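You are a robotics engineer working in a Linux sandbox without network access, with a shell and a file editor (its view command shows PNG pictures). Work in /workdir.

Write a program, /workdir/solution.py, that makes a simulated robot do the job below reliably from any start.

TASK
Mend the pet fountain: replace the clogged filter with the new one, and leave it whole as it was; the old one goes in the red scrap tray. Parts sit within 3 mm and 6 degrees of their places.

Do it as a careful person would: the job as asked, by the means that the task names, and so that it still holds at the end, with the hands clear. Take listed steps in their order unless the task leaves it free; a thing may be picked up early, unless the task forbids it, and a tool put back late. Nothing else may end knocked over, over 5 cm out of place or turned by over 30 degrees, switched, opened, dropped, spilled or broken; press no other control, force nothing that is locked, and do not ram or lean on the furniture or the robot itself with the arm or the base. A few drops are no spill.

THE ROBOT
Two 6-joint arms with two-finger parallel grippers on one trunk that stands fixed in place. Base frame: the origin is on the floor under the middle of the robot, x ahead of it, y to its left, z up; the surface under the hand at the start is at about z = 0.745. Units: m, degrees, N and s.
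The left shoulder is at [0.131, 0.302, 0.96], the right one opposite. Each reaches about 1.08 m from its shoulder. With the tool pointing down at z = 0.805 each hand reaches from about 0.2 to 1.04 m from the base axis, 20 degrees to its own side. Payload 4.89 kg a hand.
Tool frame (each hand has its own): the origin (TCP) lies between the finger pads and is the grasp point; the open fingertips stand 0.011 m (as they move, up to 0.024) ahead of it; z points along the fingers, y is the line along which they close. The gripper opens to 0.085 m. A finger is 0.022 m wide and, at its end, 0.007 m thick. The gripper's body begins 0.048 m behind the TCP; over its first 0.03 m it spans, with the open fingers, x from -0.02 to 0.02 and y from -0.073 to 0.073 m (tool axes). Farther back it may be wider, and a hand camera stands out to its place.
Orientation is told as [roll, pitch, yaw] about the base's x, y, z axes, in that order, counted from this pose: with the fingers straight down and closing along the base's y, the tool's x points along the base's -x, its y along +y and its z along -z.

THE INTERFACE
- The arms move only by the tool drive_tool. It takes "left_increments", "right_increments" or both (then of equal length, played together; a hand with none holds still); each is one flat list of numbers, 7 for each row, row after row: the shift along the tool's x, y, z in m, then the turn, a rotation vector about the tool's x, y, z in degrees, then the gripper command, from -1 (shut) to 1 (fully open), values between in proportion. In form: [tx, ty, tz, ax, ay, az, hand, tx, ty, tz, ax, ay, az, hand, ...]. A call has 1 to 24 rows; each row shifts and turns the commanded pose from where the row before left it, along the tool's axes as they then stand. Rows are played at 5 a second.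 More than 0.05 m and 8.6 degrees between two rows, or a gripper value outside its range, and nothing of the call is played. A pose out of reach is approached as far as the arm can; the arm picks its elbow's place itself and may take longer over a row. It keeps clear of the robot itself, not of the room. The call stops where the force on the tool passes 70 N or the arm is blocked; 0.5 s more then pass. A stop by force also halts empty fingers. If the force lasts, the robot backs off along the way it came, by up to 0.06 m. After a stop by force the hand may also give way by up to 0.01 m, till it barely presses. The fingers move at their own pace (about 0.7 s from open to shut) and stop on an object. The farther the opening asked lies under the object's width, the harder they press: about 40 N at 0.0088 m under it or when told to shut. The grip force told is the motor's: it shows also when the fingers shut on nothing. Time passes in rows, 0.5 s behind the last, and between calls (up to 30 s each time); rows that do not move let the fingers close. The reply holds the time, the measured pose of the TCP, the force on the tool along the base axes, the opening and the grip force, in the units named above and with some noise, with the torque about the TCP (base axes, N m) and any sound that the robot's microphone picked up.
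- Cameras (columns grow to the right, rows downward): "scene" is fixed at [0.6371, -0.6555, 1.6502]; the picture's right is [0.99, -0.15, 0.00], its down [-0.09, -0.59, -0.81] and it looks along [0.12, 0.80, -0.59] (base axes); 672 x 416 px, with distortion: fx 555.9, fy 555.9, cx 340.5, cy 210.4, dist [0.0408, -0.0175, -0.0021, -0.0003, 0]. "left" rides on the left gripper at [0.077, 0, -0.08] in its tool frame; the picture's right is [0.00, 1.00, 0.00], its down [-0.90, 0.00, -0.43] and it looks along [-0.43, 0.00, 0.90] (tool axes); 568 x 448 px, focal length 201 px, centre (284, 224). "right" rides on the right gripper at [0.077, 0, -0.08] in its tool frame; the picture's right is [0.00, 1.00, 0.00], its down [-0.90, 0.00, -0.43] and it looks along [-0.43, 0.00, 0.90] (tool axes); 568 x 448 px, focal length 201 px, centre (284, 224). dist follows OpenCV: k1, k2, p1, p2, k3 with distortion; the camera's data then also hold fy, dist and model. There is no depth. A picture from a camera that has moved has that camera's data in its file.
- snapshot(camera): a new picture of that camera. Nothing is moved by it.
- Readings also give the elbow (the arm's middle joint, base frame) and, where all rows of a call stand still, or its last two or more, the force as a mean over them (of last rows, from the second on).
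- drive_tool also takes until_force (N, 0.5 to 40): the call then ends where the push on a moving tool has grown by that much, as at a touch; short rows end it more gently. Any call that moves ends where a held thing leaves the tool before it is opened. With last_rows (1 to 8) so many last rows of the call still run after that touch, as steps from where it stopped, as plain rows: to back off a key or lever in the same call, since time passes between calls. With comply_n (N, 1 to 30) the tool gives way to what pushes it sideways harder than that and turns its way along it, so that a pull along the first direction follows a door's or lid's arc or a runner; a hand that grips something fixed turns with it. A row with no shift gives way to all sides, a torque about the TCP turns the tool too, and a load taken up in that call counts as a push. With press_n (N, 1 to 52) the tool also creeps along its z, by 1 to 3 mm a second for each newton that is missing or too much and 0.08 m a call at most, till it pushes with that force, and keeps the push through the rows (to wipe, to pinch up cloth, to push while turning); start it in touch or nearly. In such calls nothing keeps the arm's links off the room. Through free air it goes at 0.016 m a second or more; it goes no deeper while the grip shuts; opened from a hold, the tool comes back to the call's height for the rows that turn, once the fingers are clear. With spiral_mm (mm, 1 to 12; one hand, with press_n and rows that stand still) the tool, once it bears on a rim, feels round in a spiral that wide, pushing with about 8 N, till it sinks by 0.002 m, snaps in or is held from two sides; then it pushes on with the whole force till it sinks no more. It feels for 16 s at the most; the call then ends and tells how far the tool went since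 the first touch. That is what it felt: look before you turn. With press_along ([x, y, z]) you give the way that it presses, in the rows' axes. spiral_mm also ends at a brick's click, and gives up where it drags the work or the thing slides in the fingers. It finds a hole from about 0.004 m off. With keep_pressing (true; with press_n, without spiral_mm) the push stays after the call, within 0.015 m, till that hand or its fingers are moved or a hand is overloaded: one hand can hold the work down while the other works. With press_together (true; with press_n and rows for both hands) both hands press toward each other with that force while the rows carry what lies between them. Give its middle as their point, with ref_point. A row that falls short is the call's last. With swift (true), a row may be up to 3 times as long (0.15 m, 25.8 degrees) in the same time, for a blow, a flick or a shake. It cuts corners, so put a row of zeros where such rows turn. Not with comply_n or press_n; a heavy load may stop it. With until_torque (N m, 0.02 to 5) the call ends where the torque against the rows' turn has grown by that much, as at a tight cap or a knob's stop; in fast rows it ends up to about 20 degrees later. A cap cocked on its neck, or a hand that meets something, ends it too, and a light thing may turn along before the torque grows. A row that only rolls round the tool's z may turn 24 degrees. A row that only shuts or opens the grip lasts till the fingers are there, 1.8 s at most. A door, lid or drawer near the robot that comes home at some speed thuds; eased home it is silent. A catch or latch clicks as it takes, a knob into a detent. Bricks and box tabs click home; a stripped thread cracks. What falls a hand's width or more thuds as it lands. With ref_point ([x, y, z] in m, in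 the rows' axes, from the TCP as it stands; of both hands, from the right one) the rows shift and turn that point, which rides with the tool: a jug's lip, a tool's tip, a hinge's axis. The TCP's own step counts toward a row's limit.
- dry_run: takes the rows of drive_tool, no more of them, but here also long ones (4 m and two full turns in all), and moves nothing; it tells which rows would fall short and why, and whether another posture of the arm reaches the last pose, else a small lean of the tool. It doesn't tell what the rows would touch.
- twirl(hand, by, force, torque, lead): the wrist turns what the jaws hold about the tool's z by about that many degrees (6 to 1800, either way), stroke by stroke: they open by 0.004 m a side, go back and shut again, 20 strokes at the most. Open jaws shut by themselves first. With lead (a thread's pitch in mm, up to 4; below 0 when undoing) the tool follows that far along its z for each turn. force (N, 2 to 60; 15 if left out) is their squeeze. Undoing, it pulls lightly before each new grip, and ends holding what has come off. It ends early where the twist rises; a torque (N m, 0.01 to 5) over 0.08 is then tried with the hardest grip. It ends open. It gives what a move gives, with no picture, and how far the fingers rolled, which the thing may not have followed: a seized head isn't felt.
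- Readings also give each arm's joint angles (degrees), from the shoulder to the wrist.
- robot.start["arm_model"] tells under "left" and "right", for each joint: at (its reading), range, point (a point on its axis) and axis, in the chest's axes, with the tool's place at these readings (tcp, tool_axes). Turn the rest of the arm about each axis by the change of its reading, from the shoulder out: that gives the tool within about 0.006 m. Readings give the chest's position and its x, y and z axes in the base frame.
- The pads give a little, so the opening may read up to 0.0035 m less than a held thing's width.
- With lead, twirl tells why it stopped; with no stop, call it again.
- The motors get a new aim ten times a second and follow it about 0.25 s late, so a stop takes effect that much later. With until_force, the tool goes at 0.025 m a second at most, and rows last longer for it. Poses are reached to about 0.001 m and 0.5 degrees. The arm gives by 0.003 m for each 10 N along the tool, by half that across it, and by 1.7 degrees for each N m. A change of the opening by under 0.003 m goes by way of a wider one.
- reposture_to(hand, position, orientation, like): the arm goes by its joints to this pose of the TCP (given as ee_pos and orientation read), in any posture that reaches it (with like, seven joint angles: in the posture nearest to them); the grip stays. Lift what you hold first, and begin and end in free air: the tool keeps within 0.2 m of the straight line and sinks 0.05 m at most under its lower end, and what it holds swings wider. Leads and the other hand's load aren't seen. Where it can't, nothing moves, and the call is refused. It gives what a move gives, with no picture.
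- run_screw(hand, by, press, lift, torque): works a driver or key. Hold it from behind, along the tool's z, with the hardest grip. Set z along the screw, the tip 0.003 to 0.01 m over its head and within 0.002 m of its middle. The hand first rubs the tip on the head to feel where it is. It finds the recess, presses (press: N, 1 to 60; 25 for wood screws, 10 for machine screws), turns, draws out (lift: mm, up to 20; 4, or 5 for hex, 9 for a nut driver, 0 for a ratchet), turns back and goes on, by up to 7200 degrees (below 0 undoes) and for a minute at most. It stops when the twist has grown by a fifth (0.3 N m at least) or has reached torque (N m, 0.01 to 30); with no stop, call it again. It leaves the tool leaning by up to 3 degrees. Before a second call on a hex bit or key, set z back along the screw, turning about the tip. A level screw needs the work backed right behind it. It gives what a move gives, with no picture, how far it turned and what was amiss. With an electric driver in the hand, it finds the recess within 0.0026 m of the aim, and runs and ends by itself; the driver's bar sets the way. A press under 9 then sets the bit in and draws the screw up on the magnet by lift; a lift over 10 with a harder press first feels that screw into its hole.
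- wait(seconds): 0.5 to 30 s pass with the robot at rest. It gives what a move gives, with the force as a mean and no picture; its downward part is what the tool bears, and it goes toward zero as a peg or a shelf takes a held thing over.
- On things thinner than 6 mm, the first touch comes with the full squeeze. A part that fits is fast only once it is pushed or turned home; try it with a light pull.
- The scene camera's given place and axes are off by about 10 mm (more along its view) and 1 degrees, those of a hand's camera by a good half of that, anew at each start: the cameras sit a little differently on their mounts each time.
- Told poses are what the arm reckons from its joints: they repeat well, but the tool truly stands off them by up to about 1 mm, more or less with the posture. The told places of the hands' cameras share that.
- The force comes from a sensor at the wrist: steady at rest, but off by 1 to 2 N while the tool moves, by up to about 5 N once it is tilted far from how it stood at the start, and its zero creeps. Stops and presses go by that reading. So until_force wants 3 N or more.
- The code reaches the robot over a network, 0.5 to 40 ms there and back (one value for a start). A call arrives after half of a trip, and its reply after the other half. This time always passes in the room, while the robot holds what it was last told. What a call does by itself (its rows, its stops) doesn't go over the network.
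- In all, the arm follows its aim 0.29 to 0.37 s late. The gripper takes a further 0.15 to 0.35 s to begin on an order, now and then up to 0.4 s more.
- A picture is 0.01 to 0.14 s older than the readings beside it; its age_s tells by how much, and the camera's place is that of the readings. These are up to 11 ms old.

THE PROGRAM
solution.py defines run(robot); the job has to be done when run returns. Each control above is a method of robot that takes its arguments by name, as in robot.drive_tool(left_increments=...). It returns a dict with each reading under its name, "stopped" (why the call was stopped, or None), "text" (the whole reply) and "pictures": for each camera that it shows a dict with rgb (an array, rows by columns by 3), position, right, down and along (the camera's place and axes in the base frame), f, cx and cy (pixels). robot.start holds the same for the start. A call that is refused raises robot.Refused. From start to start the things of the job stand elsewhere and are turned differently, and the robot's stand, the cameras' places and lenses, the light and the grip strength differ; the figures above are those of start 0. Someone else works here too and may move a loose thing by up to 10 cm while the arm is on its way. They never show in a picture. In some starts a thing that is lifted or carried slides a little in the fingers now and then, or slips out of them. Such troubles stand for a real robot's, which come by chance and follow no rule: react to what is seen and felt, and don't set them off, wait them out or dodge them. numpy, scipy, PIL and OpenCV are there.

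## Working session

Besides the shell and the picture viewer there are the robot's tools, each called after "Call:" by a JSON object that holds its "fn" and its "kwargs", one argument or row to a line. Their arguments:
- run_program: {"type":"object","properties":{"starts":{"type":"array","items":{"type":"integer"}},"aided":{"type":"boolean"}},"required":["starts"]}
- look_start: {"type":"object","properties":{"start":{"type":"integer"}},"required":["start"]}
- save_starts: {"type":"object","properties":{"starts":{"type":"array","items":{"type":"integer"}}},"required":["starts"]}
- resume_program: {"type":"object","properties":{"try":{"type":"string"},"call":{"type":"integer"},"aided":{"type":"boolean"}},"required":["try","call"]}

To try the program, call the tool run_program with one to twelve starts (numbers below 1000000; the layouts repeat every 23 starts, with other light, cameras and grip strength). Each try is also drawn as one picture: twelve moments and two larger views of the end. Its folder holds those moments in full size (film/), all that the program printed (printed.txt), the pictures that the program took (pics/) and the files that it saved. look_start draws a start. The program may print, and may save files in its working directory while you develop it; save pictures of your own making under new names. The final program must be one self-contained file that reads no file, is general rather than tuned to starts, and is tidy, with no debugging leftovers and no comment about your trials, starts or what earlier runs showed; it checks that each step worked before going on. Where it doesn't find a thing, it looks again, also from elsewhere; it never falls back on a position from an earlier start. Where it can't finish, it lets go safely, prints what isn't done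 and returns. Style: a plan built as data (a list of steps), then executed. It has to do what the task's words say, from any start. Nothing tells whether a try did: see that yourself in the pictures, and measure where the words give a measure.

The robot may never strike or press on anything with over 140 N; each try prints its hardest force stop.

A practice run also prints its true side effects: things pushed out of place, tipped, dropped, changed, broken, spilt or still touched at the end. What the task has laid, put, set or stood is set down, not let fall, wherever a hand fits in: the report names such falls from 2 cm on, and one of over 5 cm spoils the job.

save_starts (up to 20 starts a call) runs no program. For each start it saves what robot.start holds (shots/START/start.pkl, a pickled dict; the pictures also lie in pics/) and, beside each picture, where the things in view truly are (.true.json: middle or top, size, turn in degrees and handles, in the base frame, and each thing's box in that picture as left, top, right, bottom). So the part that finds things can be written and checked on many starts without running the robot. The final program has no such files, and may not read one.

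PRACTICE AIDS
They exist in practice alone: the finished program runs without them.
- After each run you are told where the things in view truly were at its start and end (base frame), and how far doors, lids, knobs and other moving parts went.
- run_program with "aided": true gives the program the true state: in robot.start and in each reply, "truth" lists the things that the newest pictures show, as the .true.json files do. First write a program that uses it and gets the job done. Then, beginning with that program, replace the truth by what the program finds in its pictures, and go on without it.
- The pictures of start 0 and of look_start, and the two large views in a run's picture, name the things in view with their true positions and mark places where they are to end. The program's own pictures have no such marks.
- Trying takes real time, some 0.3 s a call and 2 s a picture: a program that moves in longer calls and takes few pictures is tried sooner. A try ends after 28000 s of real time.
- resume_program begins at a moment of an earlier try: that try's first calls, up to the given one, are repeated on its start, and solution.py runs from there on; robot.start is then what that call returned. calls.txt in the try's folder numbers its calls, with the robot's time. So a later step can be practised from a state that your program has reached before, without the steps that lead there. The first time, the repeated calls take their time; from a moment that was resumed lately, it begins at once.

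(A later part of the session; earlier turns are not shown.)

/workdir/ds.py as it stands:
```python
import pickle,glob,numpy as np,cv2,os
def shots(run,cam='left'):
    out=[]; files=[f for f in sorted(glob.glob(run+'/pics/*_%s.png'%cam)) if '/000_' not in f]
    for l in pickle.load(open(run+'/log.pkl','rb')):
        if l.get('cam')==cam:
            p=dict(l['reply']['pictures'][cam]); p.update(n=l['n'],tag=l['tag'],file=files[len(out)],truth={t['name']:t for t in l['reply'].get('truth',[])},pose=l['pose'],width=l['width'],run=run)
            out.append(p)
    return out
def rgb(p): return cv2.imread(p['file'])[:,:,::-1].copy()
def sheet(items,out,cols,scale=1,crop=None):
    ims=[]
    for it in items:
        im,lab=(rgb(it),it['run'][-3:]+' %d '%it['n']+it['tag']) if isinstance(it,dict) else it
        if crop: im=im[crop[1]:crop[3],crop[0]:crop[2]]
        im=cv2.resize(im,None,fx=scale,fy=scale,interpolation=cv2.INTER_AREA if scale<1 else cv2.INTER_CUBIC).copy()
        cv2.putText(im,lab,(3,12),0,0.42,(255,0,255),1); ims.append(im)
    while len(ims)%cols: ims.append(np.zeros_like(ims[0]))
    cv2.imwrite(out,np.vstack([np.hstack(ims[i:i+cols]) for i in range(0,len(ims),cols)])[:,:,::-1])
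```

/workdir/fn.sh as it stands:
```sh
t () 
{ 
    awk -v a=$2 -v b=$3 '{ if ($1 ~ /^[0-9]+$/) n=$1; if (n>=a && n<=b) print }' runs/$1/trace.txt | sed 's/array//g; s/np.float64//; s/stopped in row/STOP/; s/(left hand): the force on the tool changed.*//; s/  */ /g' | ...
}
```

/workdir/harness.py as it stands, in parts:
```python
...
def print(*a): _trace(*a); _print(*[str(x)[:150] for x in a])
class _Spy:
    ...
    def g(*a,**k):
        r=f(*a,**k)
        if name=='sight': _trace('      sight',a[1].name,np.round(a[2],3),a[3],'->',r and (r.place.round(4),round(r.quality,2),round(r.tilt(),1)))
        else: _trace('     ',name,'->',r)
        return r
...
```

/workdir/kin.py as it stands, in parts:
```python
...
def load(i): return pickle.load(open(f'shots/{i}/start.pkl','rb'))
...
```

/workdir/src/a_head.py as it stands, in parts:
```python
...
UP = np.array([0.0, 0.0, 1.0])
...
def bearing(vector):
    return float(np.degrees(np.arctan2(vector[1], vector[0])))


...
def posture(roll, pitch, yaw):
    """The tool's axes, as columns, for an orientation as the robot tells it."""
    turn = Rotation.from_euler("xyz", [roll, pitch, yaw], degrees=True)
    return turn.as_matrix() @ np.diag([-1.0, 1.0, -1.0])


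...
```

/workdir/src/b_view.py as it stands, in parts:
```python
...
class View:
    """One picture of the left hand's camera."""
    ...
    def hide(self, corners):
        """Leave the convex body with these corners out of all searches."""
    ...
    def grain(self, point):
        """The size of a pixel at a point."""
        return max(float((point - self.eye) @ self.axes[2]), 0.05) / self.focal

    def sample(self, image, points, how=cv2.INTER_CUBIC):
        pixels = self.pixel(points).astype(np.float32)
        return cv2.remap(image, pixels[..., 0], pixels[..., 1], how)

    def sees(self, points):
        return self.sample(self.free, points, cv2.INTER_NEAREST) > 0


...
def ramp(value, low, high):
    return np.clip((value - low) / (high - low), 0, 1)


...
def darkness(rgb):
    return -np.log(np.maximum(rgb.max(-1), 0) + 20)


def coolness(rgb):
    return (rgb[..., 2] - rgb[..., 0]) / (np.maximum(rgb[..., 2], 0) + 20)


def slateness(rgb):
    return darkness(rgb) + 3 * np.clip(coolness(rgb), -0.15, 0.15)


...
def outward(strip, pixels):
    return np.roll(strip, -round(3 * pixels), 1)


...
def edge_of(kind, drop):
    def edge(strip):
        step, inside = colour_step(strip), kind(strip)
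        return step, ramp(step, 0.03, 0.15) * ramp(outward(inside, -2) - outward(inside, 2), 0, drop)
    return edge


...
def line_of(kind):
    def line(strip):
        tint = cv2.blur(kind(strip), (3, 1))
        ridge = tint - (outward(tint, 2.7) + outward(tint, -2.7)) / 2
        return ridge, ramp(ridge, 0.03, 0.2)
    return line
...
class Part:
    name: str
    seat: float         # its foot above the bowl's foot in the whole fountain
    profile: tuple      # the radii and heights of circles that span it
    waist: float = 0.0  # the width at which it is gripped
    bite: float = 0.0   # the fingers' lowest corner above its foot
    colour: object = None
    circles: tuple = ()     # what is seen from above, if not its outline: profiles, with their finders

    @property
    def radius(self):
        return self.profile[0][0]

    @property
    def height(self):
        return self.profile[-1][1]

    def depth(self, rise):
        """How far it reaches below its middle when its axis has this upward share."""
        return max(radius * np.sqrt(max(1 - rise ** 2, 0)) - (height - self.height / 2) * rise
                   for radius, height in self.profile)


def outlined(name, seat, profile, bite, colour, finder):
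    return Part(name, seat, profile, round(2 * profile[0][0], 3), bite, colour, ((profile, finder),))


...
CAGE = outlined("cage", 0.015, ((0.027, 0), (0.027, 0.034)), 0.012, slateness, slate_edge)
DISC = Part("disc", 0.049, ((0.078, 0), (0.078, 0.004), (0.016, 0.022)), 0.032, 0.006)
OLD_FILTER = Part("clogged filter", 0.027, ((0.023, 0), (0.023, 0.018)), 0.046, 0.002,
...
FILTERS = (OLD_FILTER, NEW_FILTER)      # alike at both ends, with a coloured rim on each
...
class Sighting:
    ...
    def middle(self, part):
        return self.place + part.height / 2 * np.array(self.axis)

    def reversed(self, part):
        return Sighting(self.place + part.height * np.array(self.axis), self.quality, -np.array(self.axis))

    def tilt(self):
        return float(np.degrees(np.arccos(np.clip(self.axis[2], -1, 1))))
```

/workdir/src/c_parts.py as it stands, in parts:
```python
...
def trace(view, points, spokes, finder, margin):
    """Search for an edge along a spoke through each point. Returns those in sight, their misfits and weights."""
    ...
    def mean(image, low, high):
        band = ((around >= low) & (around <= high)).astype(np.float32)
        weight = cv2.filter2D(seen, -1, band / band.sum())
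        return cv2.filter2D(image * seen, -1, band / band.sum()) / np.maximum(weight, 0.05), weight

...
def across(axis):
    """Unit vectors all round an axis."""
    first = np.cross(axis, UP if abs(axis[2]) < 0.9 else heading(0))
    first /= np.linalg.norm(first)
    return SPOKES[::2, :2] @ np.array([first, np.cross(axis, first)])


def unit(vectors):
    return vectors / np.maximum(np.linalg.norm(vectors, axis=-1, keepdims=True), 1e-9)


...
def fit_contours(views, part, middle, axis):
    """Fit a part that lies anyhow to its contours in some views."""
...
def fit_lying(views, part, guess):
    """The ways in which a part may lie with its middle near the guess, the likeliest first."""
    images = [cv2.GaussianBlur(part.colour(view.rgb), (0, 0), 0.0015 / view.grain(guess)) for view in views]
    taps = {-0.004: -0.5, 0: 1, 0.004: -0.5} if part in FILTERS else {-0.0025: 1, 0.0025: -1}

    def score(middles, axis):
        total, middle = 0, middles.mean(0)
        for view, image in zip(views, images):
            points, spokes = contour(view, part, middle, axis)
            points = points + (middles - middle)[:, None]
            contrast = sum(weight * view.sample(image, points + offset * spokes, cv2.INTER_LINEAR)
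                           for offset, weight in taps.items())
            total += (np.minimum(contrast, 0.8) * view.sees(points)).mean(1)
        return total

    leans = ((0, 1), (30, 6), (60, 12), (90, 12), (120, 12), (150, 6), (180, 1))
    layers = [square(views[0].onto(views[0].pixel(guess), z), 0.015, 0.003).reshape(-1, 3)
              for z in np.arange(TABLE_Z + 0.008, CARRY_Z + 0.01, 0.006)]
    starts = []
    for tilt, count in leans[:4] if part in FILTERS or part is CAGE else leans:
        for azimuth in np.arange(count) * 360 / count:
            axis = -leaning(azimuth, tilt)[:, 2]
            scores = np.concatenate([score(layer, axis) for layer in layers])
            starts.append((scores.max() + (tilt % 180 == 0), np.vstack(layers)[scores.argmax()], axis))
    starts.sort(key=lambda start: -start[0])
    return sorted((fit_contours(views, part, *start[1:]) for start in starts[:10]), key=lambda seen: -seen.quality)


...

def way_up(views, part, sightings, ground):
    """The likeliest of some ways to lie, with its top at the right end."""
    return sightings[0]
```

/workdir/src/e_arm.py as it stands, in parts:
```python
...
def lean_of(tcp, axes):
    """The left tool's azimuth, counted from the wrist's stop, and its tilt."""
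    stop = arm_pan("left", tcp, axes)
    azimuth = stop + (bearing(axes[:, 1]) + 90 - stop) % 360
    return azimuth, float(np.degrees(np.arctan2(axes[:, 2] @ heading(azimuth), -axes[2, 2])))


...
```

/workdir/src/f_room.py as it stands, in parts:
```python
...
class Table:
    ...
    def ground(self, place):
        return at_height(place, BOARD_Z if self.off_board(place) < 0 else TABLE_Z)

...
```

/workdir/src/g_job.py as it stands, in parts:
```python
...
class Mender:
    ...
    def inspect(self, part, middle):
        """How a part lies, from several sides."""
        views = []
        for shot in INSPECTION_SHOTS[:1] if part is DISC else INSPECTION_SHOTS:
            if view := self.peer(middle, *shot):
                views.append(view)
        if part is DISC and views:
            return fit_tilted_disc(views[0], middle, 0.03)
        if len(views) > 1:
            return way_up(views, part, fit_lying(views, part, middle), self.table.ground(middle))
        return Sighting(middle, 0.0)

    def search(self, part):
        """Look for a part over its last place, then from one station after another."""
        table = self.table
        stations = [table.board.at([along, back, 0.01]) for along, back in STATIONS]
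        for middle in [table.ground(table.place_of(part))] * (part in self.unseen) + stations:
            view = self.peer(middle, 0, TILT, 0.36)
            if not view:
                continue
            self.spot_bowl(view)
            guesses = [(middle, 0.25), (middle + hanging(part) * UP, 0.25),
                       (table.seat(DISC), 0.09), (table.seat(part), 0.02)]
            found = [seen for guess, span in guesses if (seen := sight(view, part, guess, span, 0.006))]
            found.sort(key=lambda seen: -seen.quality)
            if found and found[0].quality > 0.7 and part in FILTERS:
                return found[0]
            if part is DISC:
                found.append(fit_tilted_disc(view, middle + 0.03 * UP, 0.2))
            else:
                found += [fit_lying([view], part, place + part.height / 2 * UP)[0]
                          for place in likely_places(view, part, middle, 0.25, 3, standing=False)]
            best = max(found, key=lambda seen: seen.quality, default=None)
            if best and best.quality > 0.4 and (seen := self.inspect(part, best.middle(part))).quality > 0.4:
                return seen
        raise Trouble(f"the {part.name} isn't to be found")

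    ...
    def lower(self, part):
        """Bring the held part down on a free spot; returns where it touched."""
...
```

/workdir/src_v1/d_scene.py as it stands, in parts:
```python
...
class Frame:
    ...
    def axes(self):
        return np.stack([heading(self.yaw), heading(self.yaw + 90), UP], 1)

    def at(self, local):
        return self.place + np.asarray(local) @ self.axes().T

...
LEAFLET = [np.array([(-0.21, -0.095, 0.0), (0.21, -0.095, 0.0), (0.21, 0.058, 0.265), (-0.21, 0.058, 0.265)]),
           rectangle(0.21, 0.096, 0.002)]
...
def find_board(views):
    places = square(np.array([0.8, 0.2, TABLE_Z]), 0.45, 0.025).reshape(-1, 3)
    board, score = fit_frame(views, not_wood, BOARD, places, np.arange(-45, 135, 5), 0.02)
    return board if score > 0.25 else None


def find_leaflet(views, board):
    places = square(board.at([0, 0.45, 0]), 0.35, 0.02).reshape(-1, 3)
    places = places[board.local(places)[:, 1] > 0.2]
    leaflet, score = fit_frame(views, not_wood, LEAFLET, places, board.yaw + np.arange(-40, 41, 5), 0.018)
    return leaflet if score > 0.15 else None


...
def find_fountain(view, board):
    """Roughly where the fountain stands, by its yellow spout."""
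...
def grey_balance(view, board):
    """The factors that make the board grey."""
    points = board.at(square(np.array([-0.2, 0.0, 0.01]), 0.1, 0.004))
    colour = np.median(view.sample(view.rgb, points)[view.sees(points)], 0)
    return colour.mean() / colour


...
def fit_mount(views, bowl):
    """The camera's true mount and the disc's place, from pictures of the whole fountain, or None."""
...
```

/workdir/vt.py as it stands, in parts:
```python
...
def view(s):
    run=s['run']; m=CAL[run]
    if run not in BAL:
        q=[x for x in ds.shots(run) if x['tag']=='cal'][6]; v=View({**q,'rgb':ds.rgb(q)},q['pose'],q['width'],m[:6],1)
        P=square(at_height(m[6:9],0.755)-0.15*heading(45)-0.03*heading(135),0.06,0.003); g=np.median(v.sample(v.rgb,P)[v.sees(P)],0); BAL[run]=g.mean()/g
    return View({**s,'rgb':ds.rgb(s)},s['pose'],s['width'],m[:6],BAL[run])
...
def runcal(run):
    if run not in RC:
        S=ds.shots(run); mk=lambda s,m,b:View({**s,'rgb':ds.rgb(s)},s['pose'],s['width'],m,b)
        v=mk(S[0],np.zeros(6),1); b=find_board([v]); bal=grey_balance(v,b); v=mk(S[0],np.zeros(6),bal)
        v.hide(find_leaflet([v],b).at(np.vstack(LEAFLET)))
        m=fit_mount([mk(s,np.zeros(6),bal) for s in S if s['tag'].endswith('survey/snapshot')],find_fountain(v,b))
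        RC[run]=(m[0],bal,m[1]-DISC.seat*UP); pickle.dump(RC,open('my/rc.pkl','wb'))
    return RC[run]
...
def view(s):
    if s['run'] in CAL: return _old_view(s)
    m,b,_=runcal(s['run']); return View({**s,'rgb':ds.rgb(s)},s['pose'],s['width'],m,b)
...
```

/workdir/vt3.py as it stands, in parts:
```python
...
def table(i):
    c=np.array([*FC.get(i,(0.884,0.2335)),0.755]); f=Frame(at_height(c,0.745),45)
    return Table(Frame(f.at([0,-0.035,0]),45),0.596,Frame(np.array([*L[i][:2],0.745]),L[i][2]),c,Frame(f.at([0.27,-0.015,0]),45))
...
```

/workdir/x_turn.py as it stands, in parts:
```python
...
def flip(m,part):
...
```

```bash
cd /workdir; cat >> fn.sh <<'E'
ev(){ grep -n "SEEN\|Again\|Stopped\|!\|stopped in" runs/$1/trace.txt | grep -v "lower(\|slide_leaflet" | sed 's/array//g; s/np.float64//; s/stopped in row/STOP/; s/(left hand): the force on the tool changed[^!]*//; s/left hand out of reach, approached as far as the arm can//; s/(1 is at the shoulder)//; s/  */ /g; s/flip([a-z]*)\///; s/^[0-9]*://; s/w 0\.[0-9]* [0-9.]* //' | cut -c1-${2:-200}; }
E
. ./fn.sh; for s in 25 26 33 31; do echo == $s; ev 025_start$s 230; done
```

```text
== 25
 SEEN new filter true tilt 0 got 0 0 [-0.9 0.2 -0.9] 1.0
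 SEEN new filter true tilt 0 got 0 0 [-0.5 0.4 -1.1] 1.0
 58 101.2 l move_out(new) [0.7272, 0.1598, 0.7905] F [0.5, -0.4, 1.1] {'until_force': 3} STOP 9 
 SEEN new filter true tilt 90 got 86 -149 [-0.5 0.6 0.2] 0.77
 SEEN new filter true tilt 90 got 88 -150 [-0.8 0.4 -0.1] 0.73
103 173.6 l stand_up(new)/move_out(new) [0.7194, 0.1878, 0.7793] F [1.1, -0.1, 0.8] {'until_force': 3} STOP 9 
 SEEN new filter true tilt 0 got 0 0 [-0.6 0.1 -0.3] 1.0
119 195.6 l take_off(spout)/pick(spout)/lift/carry [0.8796, 0.2309, 0.903] F [0.8, 0.2, 0.1] !heard: pop
 SEEN spout true tilt 0 got 179 167 [-0.4 0.3 -2.6] 0.67
158 267.1 l move_out(spout) [0.663, 0.2558, 0.7766] F [1.7, 0.0, 1.3] {'until_force': 3} STOP 9 
 SEEN spout true tilt 90 got 89 96 [ 0.1 0.8 -0.4] 0.57
190 324.7 l move_out(spout) [0.6545, 0.2576, 0.7695] F [2.5, 0.1, 1.5] {'until_force': 3} STOP 9 
 SEEN spout true tilt 180 got 179 -140 [-0.7 0.3 -4.4] 0.66
 SEEN spout true tilt 180 got 2 11 [-0.5 0.4 -1.1] 0.68
237 399.6 l stand_up(spout)/move_out(spout) [0.9145, 0.0756, 0.7864] F [0.3, -0.6, 1.4] {'until_force': 3} STOP 9 
 SEEN spout true tilt 90 got 101 -179 [ 2.1 0.4 -2.4] 0.49
263 446.8 l stand_up(spout)/move_out(spout) [0.9173, 0.0749, 0.7807] F [-0.2, -0.5, 1.8] {'until_force': 3} STOP 9 
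 SEEN spout true tilt 0 got 0 -35 [-0.2 0.2 1.8] 0.57
 SEEN dome true tilt 0 got 3 -163 [-0.9 0.1 1.8] 0.83
326 546.9 l move_out(dome) [0.6657, 0.2668, 0.7825] F [1.7, -0.3, 1.7] {'until_force': 3} STOP 9 
 SEEN dome true tilt 180 got 178 139 [-0.3 0.4 -0.3] 0.88
 SEEN dome true tilt 180 got 179 -127 [-0.6 0.6 -0.2] 0.85
380 651.9 l stand_up(dome)/move_out(dome) [0.6589, 0.2688, 0.7777] F [1.6, 0.0, 0.4] {'until_force': 3} STOP 9 
 SEEN dome true tilt 90 got 90 51 [-0.7 0.4 0.6] 0.78
409 699.7 l stand_up(dome)/move_out(dome) [0.6606, 0.2706, 0.7792] F [1.6, -0.5, 1.1] {'until_force': 3} STOP 9 
 SEEN dome true tilt 90 got 90 52 [-0.6 0.6 0.6] 0.81
441 754.2 l stand_up(dome)/move_out(dome) [0.6636, 0.2694, 0.7814] F [2.3, 0.0, 0.7] {'until_force': 3} STOP 9 
 SEEN dome true tilt 90 got 90 68 [-0.6 0. 0.8] 0.77
473 812.8 l stand_up(dome)/move_out(dome) [0.6776, 0.2867, 0.7784] F [-1.3, 0.9, 4.3] {'until_force': 3} STOP 9 
 SEEN dome true tilt 0 got 4 -33 [-0.3 0.2 2.2] 0.87
 SEEN cage true tilt 0 got 2 49 [-1.2 0.5 -1.4] 0.78
553 943.8 l move_out(cage) [0.5891, 0.2276, 0.7799] F [2.4, 0.4, 0.4] {'until_force': 3} STOP 9 
 SEEN cage true tilt 90 got 34 55 [ 91.6 65.9 -21.6] 0.52
579 984.6 l move_out(cage)/descend(cage) [0.6791, 0.2935, 0.7633] F [2.4, -0.1, 0.3] {'until_force': 6} STOP 12 
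Again: f, as the fingers met something by the cage.
 SEEN cage true tilt 90 got 88 -126 [-1.3 -0.4 0.9] 0.65
608 1036.3 l recover(cage)/stand_up(cage)/move_out(cage) [0.5938, 0.2303, 0.7764] F [2.0, -0.3, 0.1] {'until_force': 3} STOP 9 
 SEEN cage true tilt 0 got 1 164 [-0.1 0.2 -0.7] 0.85
 SEEN cage true tilt 0 got 2 -75 [ 0.7 0.3 -1.5] 0.79
653 1118.6 l move_out(cage) [0.5943, 0.2307, 0.7842] F [1.2, -0.5, 0.6] {'until_force': 3} STOP 9 
 SEEN cage true tilt 90 got 90 61 [-1.3 1.2 -0.6] 0.81
679 1165.5 l move_out(cage)/travel [0.5928, 0.2252, 0.9247] F [3.2, 0.5, -0.7] !: row 7 (row 7: the arm would meet the robot's body; short by 0.001 m and 5.0 degrees)
Again: f, as the left arm fell short.
 SEEN cage true tilt 76 got 39 -129 [-47.1 101.8 -56.2] 0.61
Stopped, as the hand can't get at the cage. Not done: f.
== 26
 SEEN new filter true tilt 0 got 0 0 [0.9 0.1 0.6] 1.0
 SEEN new filter true tilt 0 got 0 0 [0.3 0.3 1.3] 1.0
 55 99.2 l move_out(new) [0.7194, 0.1811, 0.79] F [1.9, 0.5, -0.9] {'until_force': 3} STOP 9 
 SEEN new filter true tilt 90 got 86 -148 [ 0.1 0.4 -0. ] 0.76
 SEEN new filter true tilt 90 got 94 33 [ 0.2 0.6 -0.4] 0.76
 96 166.6 l stand_up(new)/move_out(new)/travel [0.6983, 0.1691, 0.931] F [2.0, 0.8, -3.1] STOP 6 (left hand): the held thing left the tool; the comman !heard: thud
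Again: f, as it slipped out of the fingers.
 SEEN new filter true tilt 90 got 86 -151 [-0.6 -0.1 0.5] 0.67
129 231.3 l recover(new)/stand_up(new)/move_out(new) [0.688, 0.2833, 0.7663] F [2.6, 1.8, -1.8] {'until_force': 3} STOP 9 
 SEEN new filter true tilt 0 got 1 58 [-0.3 0. 0.5] 0.65
 SEEN new filter true tilt 0 got 0 -33 [-0.5 -0.1 0.6] 0.67
185 329.1 l move_out(new) [0.6975, 0.2807, 0.7812] F [1.6, 0.7, -0.7] {'until_force': 3} STOP 9 
 SEEN new filter true tilt 90 got 89 100 [-0.5 0.2 -0.2] 0.65
 SEEN new filter true tilt 90 got 88 100 [-0.1 0.1 0.3] 0.65
235 412.9 l stand_up(new)/move_out(new)/travel [0.6844, 0.2833, 0.9249] F [1.6, 1.3, -2.7] STOP 4 (left hand): the held thing left the tool; the comman
Again: f, as it slipped out of the fingers.
 SEEN new filter true tilt 90 got 90 97 [-0.4 -0.5 0.2] 0.6
263 460.5 l recover(new)/stand_up(new)/move_out(new)/travel [0.6932, 0.2815, 0.9247] F [3.0, 3.0, -3.6] !: row 9 (row 9: the arm would meet the robot's body; short by 0.004 m and 4.0 degrees)
Again: f, as the left arm fell short.
Stopped, as the left arm has no way to go. Not done: f; take off the spout; f; take off the dome; f; take off the disc; take off the cage; f.
== 33
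 SEEN new filter true tilt 0 got 0 0 [ 0.2 0.1 -1. ] 1.0
 SEEN new filter true tilt 0 got 0 0 [-0. 0.2 -1.1] 1.0
 57 109.3 l move_out(new) [0.8472, 0.08, 0.7905] F [0.4, 3.0, 1.5] {'until_force': 3} STOP 9 
 SEEN new filter true tilt 90 got 87 159 [ 0.2 -0.1 -1.3] 0.66
 SEEN new filter true tilt 90 got 91 121 [ 73.4 102.4 17. ] 0.41
105 182.4 l stand_up(new)/move_out(new)/descend(new) [0.9228, 0.1618, 0.8292] F [0.1, 2.5, 1.7] {'until_force': 6} STOP 13 
Again: f, as the fingers met something by the new filter.
 SEEN new filter true tilt 90 got 94 -57 [ 71.1 103.5 17.9] 0.47
122 206.2 l recover(new)/stand_up(new)/move_out(new)/descend(new) [0.921, 0.1631, 0.8292] F [0.7, 2.3, 1.4] {'until_force': 6} STOP 13 
Again: f, as the fingers met something by the new filter.
Stopped, as the left arm has no way to go. Not done: f; take off the spout; f; take off the dome; f; take off the disc; take off the cage; f.
== 31
 SEEN new filter true tilt 0 got 0 0 [-0.6 -0.1 2. ] 0.98
 SEEN new filter true tilt 0 got 0 0 [-0.4 -0.3 1.5] 1.0
 58 108.5 l move_out(new) [0.9347, 0.0395, 0.791] F [-1.3, 1.4, 1.1] {'until_force': 3} STOP 9 
 SEEN new filter true tilt 90 got 87 177 [-0.6 -0.2 -0.4] 0.7
 SEEN new filter true tilt 90 got 91 -4 [-2.5 -0.7 1.4] 0.69
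 97 171.8 l stand_up(new)/move_out(new) [0.9367, 0.0392, 0.7892] F [-2.2, 1.9, 0.6] {'until_force': 3} STOP 9 
 SEEN new filter true tilt 180 got 0 0 [ 0.3 -0. 1.6] 1.0
110 186.2 l take_off(spout)/pick(spout)/lift/carry [0.9158, 0.1954, 0.903] F [-2.0, 1.4, -2.1] !heard: pop
 SEEN spout true tilt 0 got 180 -58 [-0.5 -0.7 -1.8] 0.64
142 239.7 l move_out(spout) [0.8575, -0.0038, 0.7872] F [0.9, -0.5, 2.0] {'until_force': 3} STOP 9 
 SEEN spout true tilt 90 got 94 113 [-1.8 -1.5 -4.2] 0.5
172 304.6 l move_out(spout)/travel [0.8345, -0.024, 0.9272] F [-4.4, 1.4, -3.9] !: row 11 (row 11: the arm would meet the robot's body; short by 0.02 m and 5.0 degrees)
Again: f, as the left arm fell short.
240 396.3 l search(spout)/search(spout)/inspect(spout)/peer/travel [0.5175, -0.2084, 0.9255] F [-0.5, 0.6, 0.2] !: row 3 (row 3: the arm would meet the other arm; short by 0.01 m and 1.0 degrees)
Again: f, as the left arm fell short.
289 467.4 l search(spout)/search(spout)/inspect(spout)/peer/travel [0.5263, -0.21, 0.9246] F [-1.0, 1.4, -0.4] !: row 3 (row 3: the arm would meet the other arm; short by 0.014 m and 2.0 degrees)
Again: f, as the left arm fell short.
292 475.0 l search(spout)/search(spout)/peer/travel [0.7089, -0.0468, 1.0045] F [-1.7, 1.2, -1.0] STOP 3 (left hand): the held thing left the tool; the comman !heard: thud, thud
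Again: f, as it slipped out of the fingers.
Stopped, as the spout isn't to be found. Not done: f; take off the dome; f; take off the disc; take off the cage; f.
```

```bash
cd /workdir; cat > tj.py <<'E'
from vt import *
def show(run,name,lo,hi):
    for l in pickle.load(open(f'runs/{run}/log.pkl','rb')):
        r=l['reply']
        if lo<=l['n']<=hi and l.get('side')=='left':
            tcp,ax=np.array(r['left_ee_pos']),posture(*r['left_orientation'])
            t=[(t.get('centre'),t.get('tilt')) for t in r.get('truth',[]) if name in t['name']]
            print(l['n'],l['tag'].split('/')[-1][:9],tcp.round(3),np.round(lean_of(tcp,ax)).astype(int),np.round(r['left_joint angles']).astype(int)[[0,1,3,4,5,6]],r['left_width'],r['left_finger_force'],*t,'STOP' if r['stopped'] else '','SHORT' if 'out of reach' in r['text'] else '')
show(sys.argv[1],sys.argv[2],int(sys.argv[3]),int(sys.argv[4]))
E
python tj.py 025_start25 dome 368 382; echo; python tj.py 025_start25 dome 398 411; echo;  python tj.py 025_start25 cage 672 680; echo; python tj.py 025_start26 new 90 97; python tj.py 025_start26 new 229 236;  python tj.py 025_start26 new 259 263; python tj.py 025_start31 spout 168 173
```

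```text
368 travel [0.599 0.05  0.944] [182   0] [ 23  25  88 114  90  25] 0.0709 0.0 ([0.66, 0.228, 0.757], 180)  
369 travel [0.599 0.05  0.944] [293   0] [ 23  25  88 113  90 136] 0.0709 0.0 ([0.66, 0.228, 0.757], 180)  
370 travel [0.662 0.222 0.916] [293 -30] [ 15  36  76  93 113 132] 0.0709 0.0 ([0.66, 0.228, 0.757], 180)  
371 travel [0.662 0.222 0.83 ] [293 -30] [ 15  41  81 102 113 132] 0.0709 0.0 ([0.66, 0.228, 0.757], 180)  
372 descend(d [0.662 0.222 0.77 ] [293 -30] [ 15  46  82 109 113 132] 0.0709 0.1 ([0.66, 0.228, 0.757], 180)  
373 open_to [0.662 0.222 0.77 ] [293 -30] [ 15  46  82 109 114 132] 0.0528 37.4 ([0.66, 0.228, 0.757], 179)  
374 travel [0.662 0.222 0.924] [293 -31] [ 15  36  75  91 114 132] 0.0528 37.3 ([0.66, 0.228, 0.911], 179)  
375 travel [0.6   0.05  0.956] [293   0] [ 22  25  87 112  90 135] 0.0528 37.1 ([0.6, 0.049, 0.941], 150)  
376 travel [0.6   0.05  0.956] [128   0] [ 22  25  88 112  90 -30] 0.0528 37.5 ([0.599, 0.051, 0.941], 150)  
377 travel [0.6   0.05  0.955] [52  0] [  23   25   88  112   90 -105] 0.0528 37.7 ([0.601, 0.051, 0.94], 150)  
378 travel [0.66  0.269 0.926] [52 60] [  20   33  111  172  145 -123] 0.0528 36.8 ([0.668, 0.28, 0.92], 90)  
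379 travel [0.659 0.268 0.81 ] [52 60] [  20   48  110  186  145 -123] 0.0528 37.3 ([0.667, 0.279, 0.804], 90)  
380 move_out( [0.659 0.269 0.778] [52 60] [  20   52  109  189  145 -123] 0.0528 36.9 ([0.667, 0.28, 0.771], 90) STOP 
381 open_to [0.659 0.269 0.778] [52 60] [  20   52  109  189  145 -123] 0.0795 0.1 ([0.667, 0.28, 0.772], 90)  
382 move_out( [0.659 0.269 0.857] [52 60] [  20   41  111  180  145 -123] 0.0795 0.2 ([0.667, 0.28, 0.772], 90)  

398 travel [0.707 0.174 0.915] [22 10] [  12   29   90  127   95 -147] 0.0795 0.1 ([0.667, 0.28, 0.772], 90)  
399 travel [0.707 0.174 0.81 ] [22 10] [  12   38   95  141   96 -147] 0.0795 0.0 ([0.667, 0.28, 0.772], 90)  
401 travel [0.707 0.174 0.915] [22 10] [  12   29   90  128   96 -147] 0.0703 0.1 ([0.667, 0.28, 0.772], 90)  
402 travel [0.599 0.05  0.945] [22  0] [  23   25   88  114   90 -135] 0.0703 0.0 ([0.667, 0.28, 0.772], 90)  
403 travel [0.599 0.05  0.945] [50  0] [  23   25   88  114   90 -107] 0.0703 0.0 ([0.667, 0.28, 0.772], 90)  
404 travel [0.659 0.272 0.915] [51 55] [  19   31  112  170  140 -123] 0.0703 0.0 ([0.667, 0.28, 0.772], 90)  
405 travel [0.659 0.271 0.84 ] [51 55] [  19   41  112  179  140 -123] 0.0703 0.0 ([0.667, 0.28, 0.772], 90)  
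406 descend(d [0.66  0.272 0.779] [51 55] [  19   49  111  186  140 -123] 0.0703 0.0 ([0.667, 0.28, 0.772], 90)  
407 open_to [0.66  0.272 0.779] [51 55] [  19   49  111  186  140 -123] 0.0528 36.9 ([0.667, 0.281, 0.772], 90)  
408 travel [0.661 0.271 0.809] [52 55] [  19   45  111  181  140 -122] 0.0528 37.1 ([0.668, 0.28, 0.801], 90)  
409 move_out( [0.661 0.271 0.779] [52 55] [  19   49  110  185  141 -122] 0.0528 36.9 ([0.668, 0.28, 0.772], 90) STOP 
410 open_to [0.66  0.271 0.779] [52 55] [  19   49  110  185  140 -122] 0.0795 0.0 ([0.671, 0.277, 0.772], 90)  
411 move_out( [0.66  0.27  0.859] [52 55] [  19   38  112  176  140 -122] 0.0795 0.1 ([0.671, 0.277, 0.772], 90)  

673 travel [0.629 0.124 1.05 ] [16 10] [  18   16   88  112   96 -147] 0.07 0.0 ([0.601, 0.233, 0.772], 90)  
674 travel [0.598 0.229 1.049] [61 25] [  16   10   98  114  114 -104] 0.07 0.0 ([0.601, 0.233, 0.772], 90)  
675 travel [0.597 0.229 0.844] [61 25] [  16   26  112  144  114 -104] 0.07 0.0 ([0.601, 0.233, 0.772], 90)  
676 descend(c [0.598 0.228 0.784] [61 25] [  16   33  113  152  114 -104] 0.07 0.1 ([0.601, 0.233, 0.772], 90)  
677 open_to [0.598 0.228 0.784] [61 25] [  16   32  113  152  114 -104] 0.0541 37.4 ([0.601, 0.233, 0.772], 90)  
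678 travel [0.597 0.229 0.925] [61 25] [  16   18  108  132  114 -104] 0.0541 37.8 ([0.6, 0.234, 0.914], 90)  
679 travel [0.593 0.225 0.925] [61 64] [ 29  29 111 141 154 -91] 0.0541 37.1 ([0.599, 0.236, 0.919], 129)  SHORT
680 travel [0.56  0.213 0.995] [37 30] [  19    6  116  140  114 -127] 0.0541 37.4 ([0.565, 0.217, 0.984], 95)  

90 travel [0.74  0.193 0.849] [213  35] [ 1 53 54 77 71 29] 0.0625 0.1 ([0.732, 0.188, 0.777], 90)  
91 descend(n [0.74  0.193 0.789] [213  35] [ 1 56 57 83 71 29] 0.0625 0.1 ([0.732, 0.188, 0.777], 90)  
92 open_to [0.74  0.193 0.789] [213  35] [ 1 56 58 84 71 29] 0.0445 22.3 ([0.732, 0.188, 0.777], 90)  
93 travel [0.74  0.193 0.924] [213  35] [ 1 50 49 69 71 29] 0.0445 22.1 ([0.732, 0.188, 0.913], 90)  
94 travel [0.6   0.051 0.955] [213   0] [ 22  25  88 113  90  55] 0.0445 21.8 ([0.6, 0.05, 0.94], 125)  
95 travel [0.6   0.05  0.954] [211   0] [ 23  25  88 112  90  54] 0.0445 22.5 ([0.6, 0.05, 0.94], 125)  
96 travel [0.698 0.169 0.931] [211 -33] [ 18  28 100 150 114  45] 0.0373 0.0 ([0.597, 0.073, 0.778], 90) STOP 
97 open_to [0.698 0.169 0.93 ] [211 -32] [ 18  28 100 150 114  45] 0.0671 0.1 ([0.597, 0.073, 0.778], 90)  
229 travel [0.6   0.05  0.945] [24  0] [  23   26   88  113   90 -134] 0.0619 0.2 ([0.684, 0.292, 0.768], 90)  
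230 travel [0.6   0.05  0.945] [100   0] [ 23  25  88 114  90 -58] 0.0619 0.0 ([0.684, 0.292, 0.768], 90)  
231 travel [0.685 0.283 0.916] [100  35] [ 12  35  81 101 122 -64] 0.0619 0.1 ([0.684, 0.292, 0.768], 90)  
232 travel [0.685 0.283 0.84 ] [100  35] [ 12  40  85 110 122 -64] 0.0619 0.1 ([0.684, 0.292, 0.768], 90)  
233 descend(n [0.686 0.283 0.78 ] [100  35] [ 12  45  86 116 122 -64] 0.0619 0.0 ([0.684, 0.292, 0.768], 90)  
234 open_to [0.686 0.283 0.78 ] [100  35] [ 12  45  86 116 122 -64] 0.0452 29.1 ([0.684, 0.292, 0.768], 90)  
235 travel [0.684 0.283 0.925] [100  35] [ 12  34  81 101 122 -64] 0.0364 0.0 ([0.738, 0.304, 0.768], 90) STOP 
236 open_to [0.684 0.283 0.925] [100  35] [ 12  34  81 101 122 -64] 0.0671 0.1 ([0.742, 0.304, 0.768], 90)  
259 travel [0.742 0.298 0.842] [97 20] [  6  41  81 117 110 -76] 0.0616 0.1 ([0.742, 0.304, 0.768], 90)  
260 descend(n [0.743 0.298 0.782] [97 20] [  6  45  83 123 109 -76] 0.0616 0.1 ([0.742, 0.304, 0.768], 90)  
261 open_to [0.743 0.298 0.782] [97 20] [  6  45  83 123 109 -76] 0.0448 25.7 ([0.742, 0.304, 0.767], 90)  
262 travel [0.742 0.299 0.925] [97 20] [  6  35  76 107 109 -76] 0.0448 25.6 ([0.741, 0.304, 0.91], 90)  
263 travel [0.693 0.282 0.925] [71 67] [ 20  38  95 131 156 -87] 0.0448 25.5 ([0.698, 0.296, 0.919], 137)  SHORT
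168 travel [ 0.86  -0.016  0.924] [293   5] [ 19  68  16  87  86 132] 0.0345 30.9 ([0.86, -0.017, 0.912], 90)  
169 travel [0.6   0.05  0.955] [293   0] [ 23  25  88 112  90 136] 0.0345 31.2 ([0.6, 0.05, 0.943], 85)  
170 travel [0.6   0.05  0.955] [128   0] [ 23  25  88 112  90 -30] 0.0345 31.1 ([0.599, 0.051, 0.943], 85)  
171 travel [0.6   0.05  0.955] [51  0] [  23   25   88  112   90 -106] 0.0345 31.3 ([0.6, 0.051, 0.943], 85)  
172 travel [ 0.834 -0.024  0.927] [51 66] [ 35  69  35 112 156 -98] 0.0345 31.3 ([0.842, -0.015, 0.923], 151)  SHORT
173 travel [ 0.794 -0.014  1.005] [ 7 30] [  26   42   64  132  106 -151] 0.0345 31.2 ([0.801, -0.012, 0.994], 115)  
```

```bash
cd /workdir; cat > f3.py <<'E'
from vt import *
import itertools
TN={'new':'new filter','spout':'yellow spout','dome':'blue fountain dome','cage':'filter cage','clogged':'clogged filter'}
def groups(run,key):
    A=ds.shots('runs/'+run); out=[]
    for k,G in itertools.groupby(A,key=lambda s:'inspect(%s)'%key in s['tag']):
        G=list(G)
        T=[s['truth'][TN[key]] for s in G if TN[key] in s['truth']]
        if k and T: out.append((G,T[-1]))
    return out
def runcal(run):
    if run not in RC:
        S=ds.shots(run); mk=lambda s,m,b:View({**s,'rgb':ds.rgb(s)},s['pose'],s['width'],m,b)
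        v=mk(S[0],np.zeros(6),1); b=find_board([v]); bal=grey_balance(v,b); v=mk(S[0],np.zeros(6),bal)
        v.hide(find_leaflet([v],b).at(np.vstack(LEAFLET)))
        m=fit_mount([mk(s,np.zeros(6),bal) for s in S if s['tag'].endswith(('survey/snapshot','survey/peer/snapshot'))],find_fountain(v,b))
        RC[run]=(m[0],bal,m[1]-DISC.seat*UP); pickle.dump(RC,open('my/rc.pkl','wb'))
    return RC[run]
def pcrop(s,c,lab,half=0.036,n=170):
    v=view(s); g=np.linspace(-half,half,n); P=c+g[None,:,None]*v.axes[0]+g[:,None,None]*v.axes[1]
    return np.clip(v.sample(v.rgb,P),0,255).astype(np.uint8),lab
if __name__=='__main__':
  items=[]
  for run,key,idx in (('025_start25','spout',(0,1,2,5)),('025_start31','spout',(0,1)),('025_start25','cage',(0,2,5))):
    runcal('runs/'+run); Gs=groups(run,key)
    for i in idx:
        G,t=Gs[i]
        row=[pcrop(s,np.array(t['centre']),'%s %d %s'%(run[-2:],s['n'],t['tilt']),0.026 if key=='spout' else 0.04,150) for s in G][:4]
        items+=row+[(np.zeros_like(row[0][0]),'')]*(4-len(row))
  ds.sheet(items,'my/a.png',8)
E
python - <<'E'
s=open('/workdir/vt.py').read()
s=s.replace("s['tag'].endswith('survey/snapshot')","s['tag'].endswith(('survey/snapshot','survey/peer/snapshot'))")
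open('/workdir/vt.py','w').write(s)
E
python f3.py
```

```text
(no output)
```

View /workdir/my/a.png

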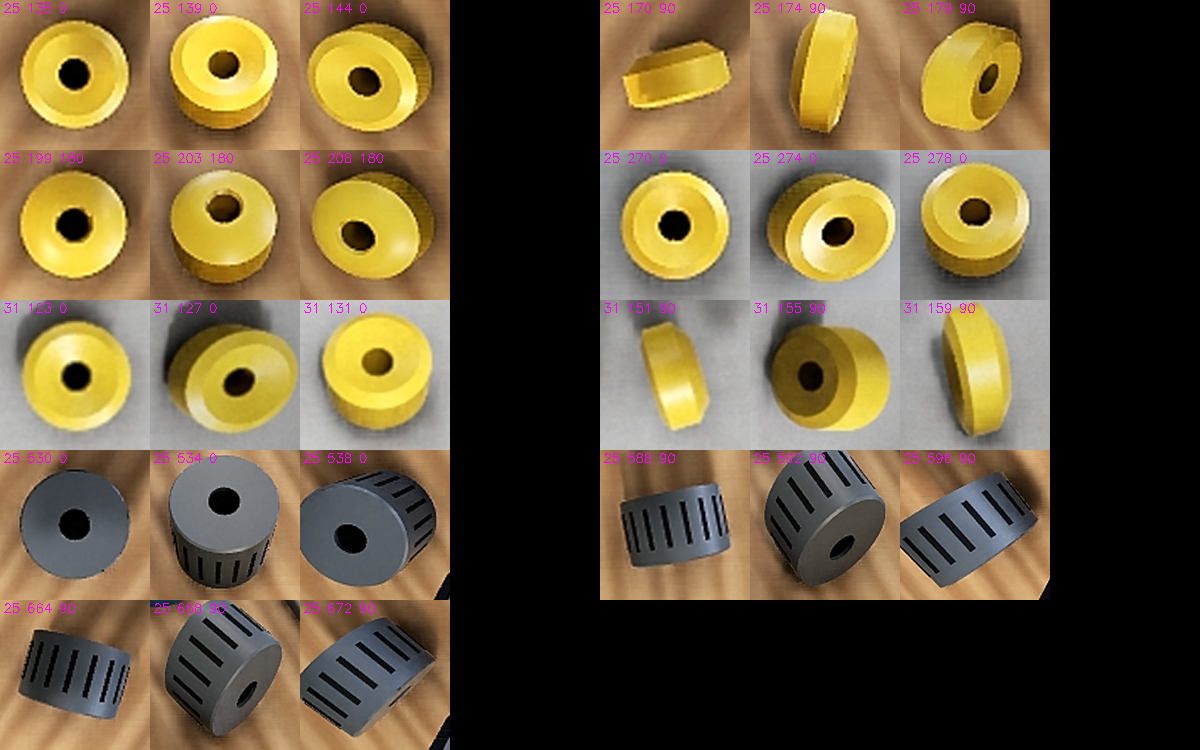

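```bash
cd /workdir; python - <<'E'
p='src/b_view.py'; s=open(p).read()
s=s.replace("        return self.profile[0][0]\n","        return max(self.profile)[0]\n")
a=s.index("def outlined("); b=s.index("DISC = Part(")
s=s[:a]+'''def outlined(name, seat, profile, bite, colour, finder, mouths):
    return Part(name, seat, profile, round(2 * max(profile)[0], 3), bite, colour, ((profile, finder),), mouths)


SPOUT = outlined("spout", 0.097, ((0.006, 0), (0.0182, 0.0048), (0.0182, 0.0135), (0.015, 0.017)), 0.002,
                 yellowness, edge_of(yellowness, 0.6), ((0.0055, 0), (0.005, 0.0143)))
DOME = outlined("dome", 0.071, ((0.027, 0), (0.027, 0.0098), (0.024, 0.015), (0.02, 0.019), (0.01, 0.023)), 0.0015,
                blueness, edge_of(blueness, 0.6), ((0.007, 0), (0.007, 0.023)))
CAGE = outlined("cage", 0.015, ((0.027, 0), (0.027, 0.034)), 0.012, slateness, slate_edge, (None, (0.0075, 0.034)))
'''+s[b:]
s=s.replace('''profiles, with their finders
''','''profiles, with their finders
    mouths: tuple = ()      # the radius and height of the dark hole in its foot and in its top
''')
s=s.replace("return darkness(rgb) + 3 * np.clip(coolness(rgb), -0.15, 0.15)","return darkness(rgb) + 3 * np.clip(coolness(rgb), -0.15, 0.15) - 1.5 * ramp(coolness(rgb), 0.25, 0.4)")
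s=s.replace("ridge = tint - (outward(tint, 2.7) + outward(tint, -2.7)) / 2\n        return ridge, ramp(ridge, 0.03, 0.2)",
"sides = outward(tint, 2.7), outward(tint, -2.7)\n        return tint - np.mean(sides, 0), ramp(tint - np.max(sides, 0), 0.02, 0.15)")
open(p,'w').write(s)
p='src/c_parts.py'; s=open(p).read()
s=s.replace('''    taps = {-0.004: -0.5, 0: 1, 0.004: -0.5} if part in FILTERS else {-0.0025: 1, 0.0025: -1}
''','''    offsets = (0, -0.004, 0.004) if part in FILTERS else (-0.0025, 0.0025)
''')
s=s.replace('''            contrast = sum(weight * view.sample(image, points + offset * spokes, cv2.INTER_LINEAR)
                           for offset, weight in taps.items())
            total += (np.minimum(contrast, 0.8) * view.sees(points)).mean(1)
''','''            on, *off = (view.sample(image, points + offset * spokes, cv2.INTER_LINEAR) for offset in offsets)
            total += (np.minimum(on - np.max(off, 0), 0.8) * view.sees(points)).mean(1)
''')
s=s.replace('''    return sorted((fit_contours(views, part, *start[1:]) for start in starts[:10]), key=lambda seen: -seen.quality)
''','''    return max((fit_contours(views, part, *start[1:]) for start in starts[:10]), key=lambda seen: seen.quality)
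''')
s=s.replace("The ways in which a part may lie with its middle near the guess, the likeliest first.","The likeliest way in which a part lies near the guess, but for which end is which.")
a=s.index("def way_up(")
s=s[:a]+'''def mouths_match(views, part, seen):
    """How well the holes in a part's ends are seen where they should be."""
    matches = []
    for view in views:
        for end, mouth in zip((-1, 1), part.mouths):
            if end * seen.axis @ unit(view.eye - seen.middle(part)) > 0.25:
                rims = [[seen.place + mouth[1] * seen.axis + (mouth[0] + margin) * across(seen.axis)]
                        for margin in (-0.0015, 0.0015)] if mouth else None
                inner, outer = (darkness(view.sample(view.rgb, np.array(rim))) for rim in rims) if mouth else (0.1, 0)
                matches.append(np.tanh(4 * (inner - outer)).mean())
    return np.mean(matches or 0.4)


def way_up(views, part, seen):
    """A sighting with the part's top at the right end."""
    if part in FILTERS:
        return seen if seen.axis[2] > 0 else seen.reversed(part)
    both = seen, fit_contours(views, part, seen.middle(part), -seen.axis)
    return max(both, key=lambda seen: seen.quality + mouths_match(views, part, seen))
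'''
open(p,'w').write(s)
p='src/g_job.py'; s=open(p).read()
s=s.replace("way_up(views, part, fit_lying(views, part, middle), self.table.ground(middle))","way_up(views, part, fit_lying(views, part, middle))").replace("part.height / 2 * UP)[0]","part.height / 2 * UP)")
open(p,'w').write(s)
E
cat > f4.py <<'E'
from f3 import *
for run in sys.argv[1].split(','):
  runcal('runs/'+run)
  for key in sys.argv[2].split(','):
    part=NAMES[TN[key]]
    for G,t in groups(run,key):
        V=[view(s) for s in G]; c=np.array(t['centre'])
        if len(V)<2 or not V[0].sees(c[None,None]) or V[0].grain(c)>0.0016: continue
        s=fit_lying(V,part,c+[0.005,-0.004,0]); r=way_up(V,part,s)
        extra=''
        if part not in FILTERS:
            o=fit_contours(V,part,r.middle(part),-r.axis); extra='q %.2f m %.2f | other q %.2f m %.2f'%(r.quality,mouths_match(V,part,r),o.quality,mouths_match(V,part,o))
        print(run[-2:],G[0]['n'],key,len(V),t['tilt'],'->',round(r.tilt()),round(bearing(r.axis)),((r.middle(part)-c)*1000).round(1),extra or round(r.quality,2))
E
python f4.py 025_start25,025_start31 spout,dome,cage & python f4.py 025_start33,025_start26 new > my/o.txt; wait; cat my/o.txt
```

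```text
25 135 spout 3 0 -> 1 -69 [-0.3  0.4  0.7] q 0.81 m 1.00 | other q 0.80 m 0.35
25 170 spout 3 90 -> 91 -85 [0.  0.7 0. ] q 0.77 m 1.00 | other q 0.65 m -0.19
25 199 spout 3 180 -> 177 154 [-0.7  0.4 -0.3] q 0.82 m 1.00 | other q 0.81 m 0.63
25 217 spout 3 180 -> 178 153 [-0.5  0.4  0.1] q 0.80 m 1.00 | other q 0.81 m 0.63
25 246 spout 3 90 -> 91 -2 [-0.5  1.   0.8] q 0.66 m 0.88 | other q 0.61 m 0.09
25 270 spout 3 0 -> 2 122 [-0.1  0.1  1.5] q 0.78 m 1.00 | other q 0.74 m 0.35
25 303 dome 3 0 -> 3 -168 [-0.9  0.2  1.8] q 0.84 m 0.94 | other q 0.79 m 0.51
25 338 dome 3 180 -> 178 139 [-0.3  0.4 -0.3] q 0.88 m 0.97 | other q 0.76 m 0.29
25 356 dome 3 180 -> 179 -126 [-0.6  0.6 -0.2] q 0.84 m 0.98 | other q 0.75 m 0.28
25 389 dome 3 90 -> 90 51 [-0.8  0.4  0.7] q 0.79 m 0.94 | other q 0.30 m 0.07
25 419 dome 3 90 -> 90 52 [-0.6  0.6  0.7] q 0.80 m 0.88 | other q 0.30 m -0.22
25 451 dome 3 90 -> 90 68 [-0.6  0.   0.8] q 0.77 m 0.62 | other q 0.27 m -0.17
25 482 dome 3 0 -> 4 -31 [-0.3  0.2  2.2] q 0.88 m 0.95 | other q 0.83 m 0.50
25 530 cage 3 0 -> 1 -128 [-0.3  1.4 -1.9] q 0.81 m 0.95 | other q 0.81 m 0.38
25 588 cage 3 90 -> 88 -126 [-1.2 -0.5  1. ] q 0.67 m 0.55 | other q 0.73 m 0.38
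25 618 cage 3 0 -> 1 -137 [-0.1  0.5 -0.8] q 0.83 m 1.00 | other q 0.85 m 0.38
25 633 cage 3 0 -> 1 -78 [-0.3  0.9 -1. ] q 0.85 m 1.00 | other q 0.87 m 0.38
25 664 cage 3 90 -> 91 -120 [-0.9  1.4 -0.4] q 0.78 m 0.85 | other q 0.82 m 0.38
31 123 spout 3 0 -> 2 123 [-0.4 -0.7  1.2] q 0.77 m 1.00 | other q 0.78 m 0.38
31 151 spout 3 90 -> 93 114 [-0.2 -0.9  0.2] q 0.61 m 1.00 | other q 0.60 m 0.10
31 177 spout 4 95 -> 14 178 [-9.1 -0.8 -8.6] q 0.13 m 0.09 | other q 0.12 m -0.08
31 195 spout 4 95 -> 168 7 [-8.8  0.  -7. ] q 0.14 m 0.03 | other q 0.15 m -0.11
31 212 spout 4 95 -> 121 33 [ -0.9 -25.5 -41.2] q 0.01 m -0.18 | other q 0.02 m -0.55
31 230 spout 3 120 -> 65 168 [  1.3  -1.5 -19.1] q 0.20 m 0.11 | other q 0.26 m -0.04
31 244 spout 4 95 -> 96 30 [-12.2 -13.3 -31.1] q 0.04 m -0.00 | other q 0.06 m 0.17
31 257 spout 4 95 -> 168 8 [-9.4  0.6 -8.2] q 0.15 m 0.05 | other q 0.15 m -0.03
31 280 spout 3 120 -> 63 169 [  0.5  -0.  -25. ] q 0.21 m 0.03 | other q 0.25 m -0.04
33 64 new 3 90 -> 87 161 [-0.3  1.  -0.7] 0.79
33 75 new 4 90 -> 88 162 [-0.5  0.5 -0.8] 0.6
33 128 new 4 90 -> 87 -17 [ 1.4  0.5 -1. ] 0.72
33 145 new 3 90 -> 67 153 [ 4.  -7.2 -1.2] 0.14
26 65 new 3 90 -> 89 -150 [0.1 0.2 0.1] 0.52
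26 78 new 3 90 -> 88 -149 [-0.1  0.3 -0.3] 0.5
26 105 new 4 90 -> 89 -149 [ 0.1  0.1 -0.2] 0.49
26 139 new 3 0 -> 1 58 [-0.3  0.   0.5] 0.65
26 160 new 3 0 -> 0 -37 [-0.4 -0.1  0.5] 0.66
26 198 new 3 90 -> 90 -80 [-0.5  0.1 -0.4] 0.48
26 218 new 3 90 -> 90 -80 [-0.4  0.2 -0.3] 0.49
26 245 new 3 90 -> 88 -84 [-0.3 -0.7 -0.6] 0.51
26 279 new 3 121 -> 58 21 [0.3 0.  2.1] 0.21
```

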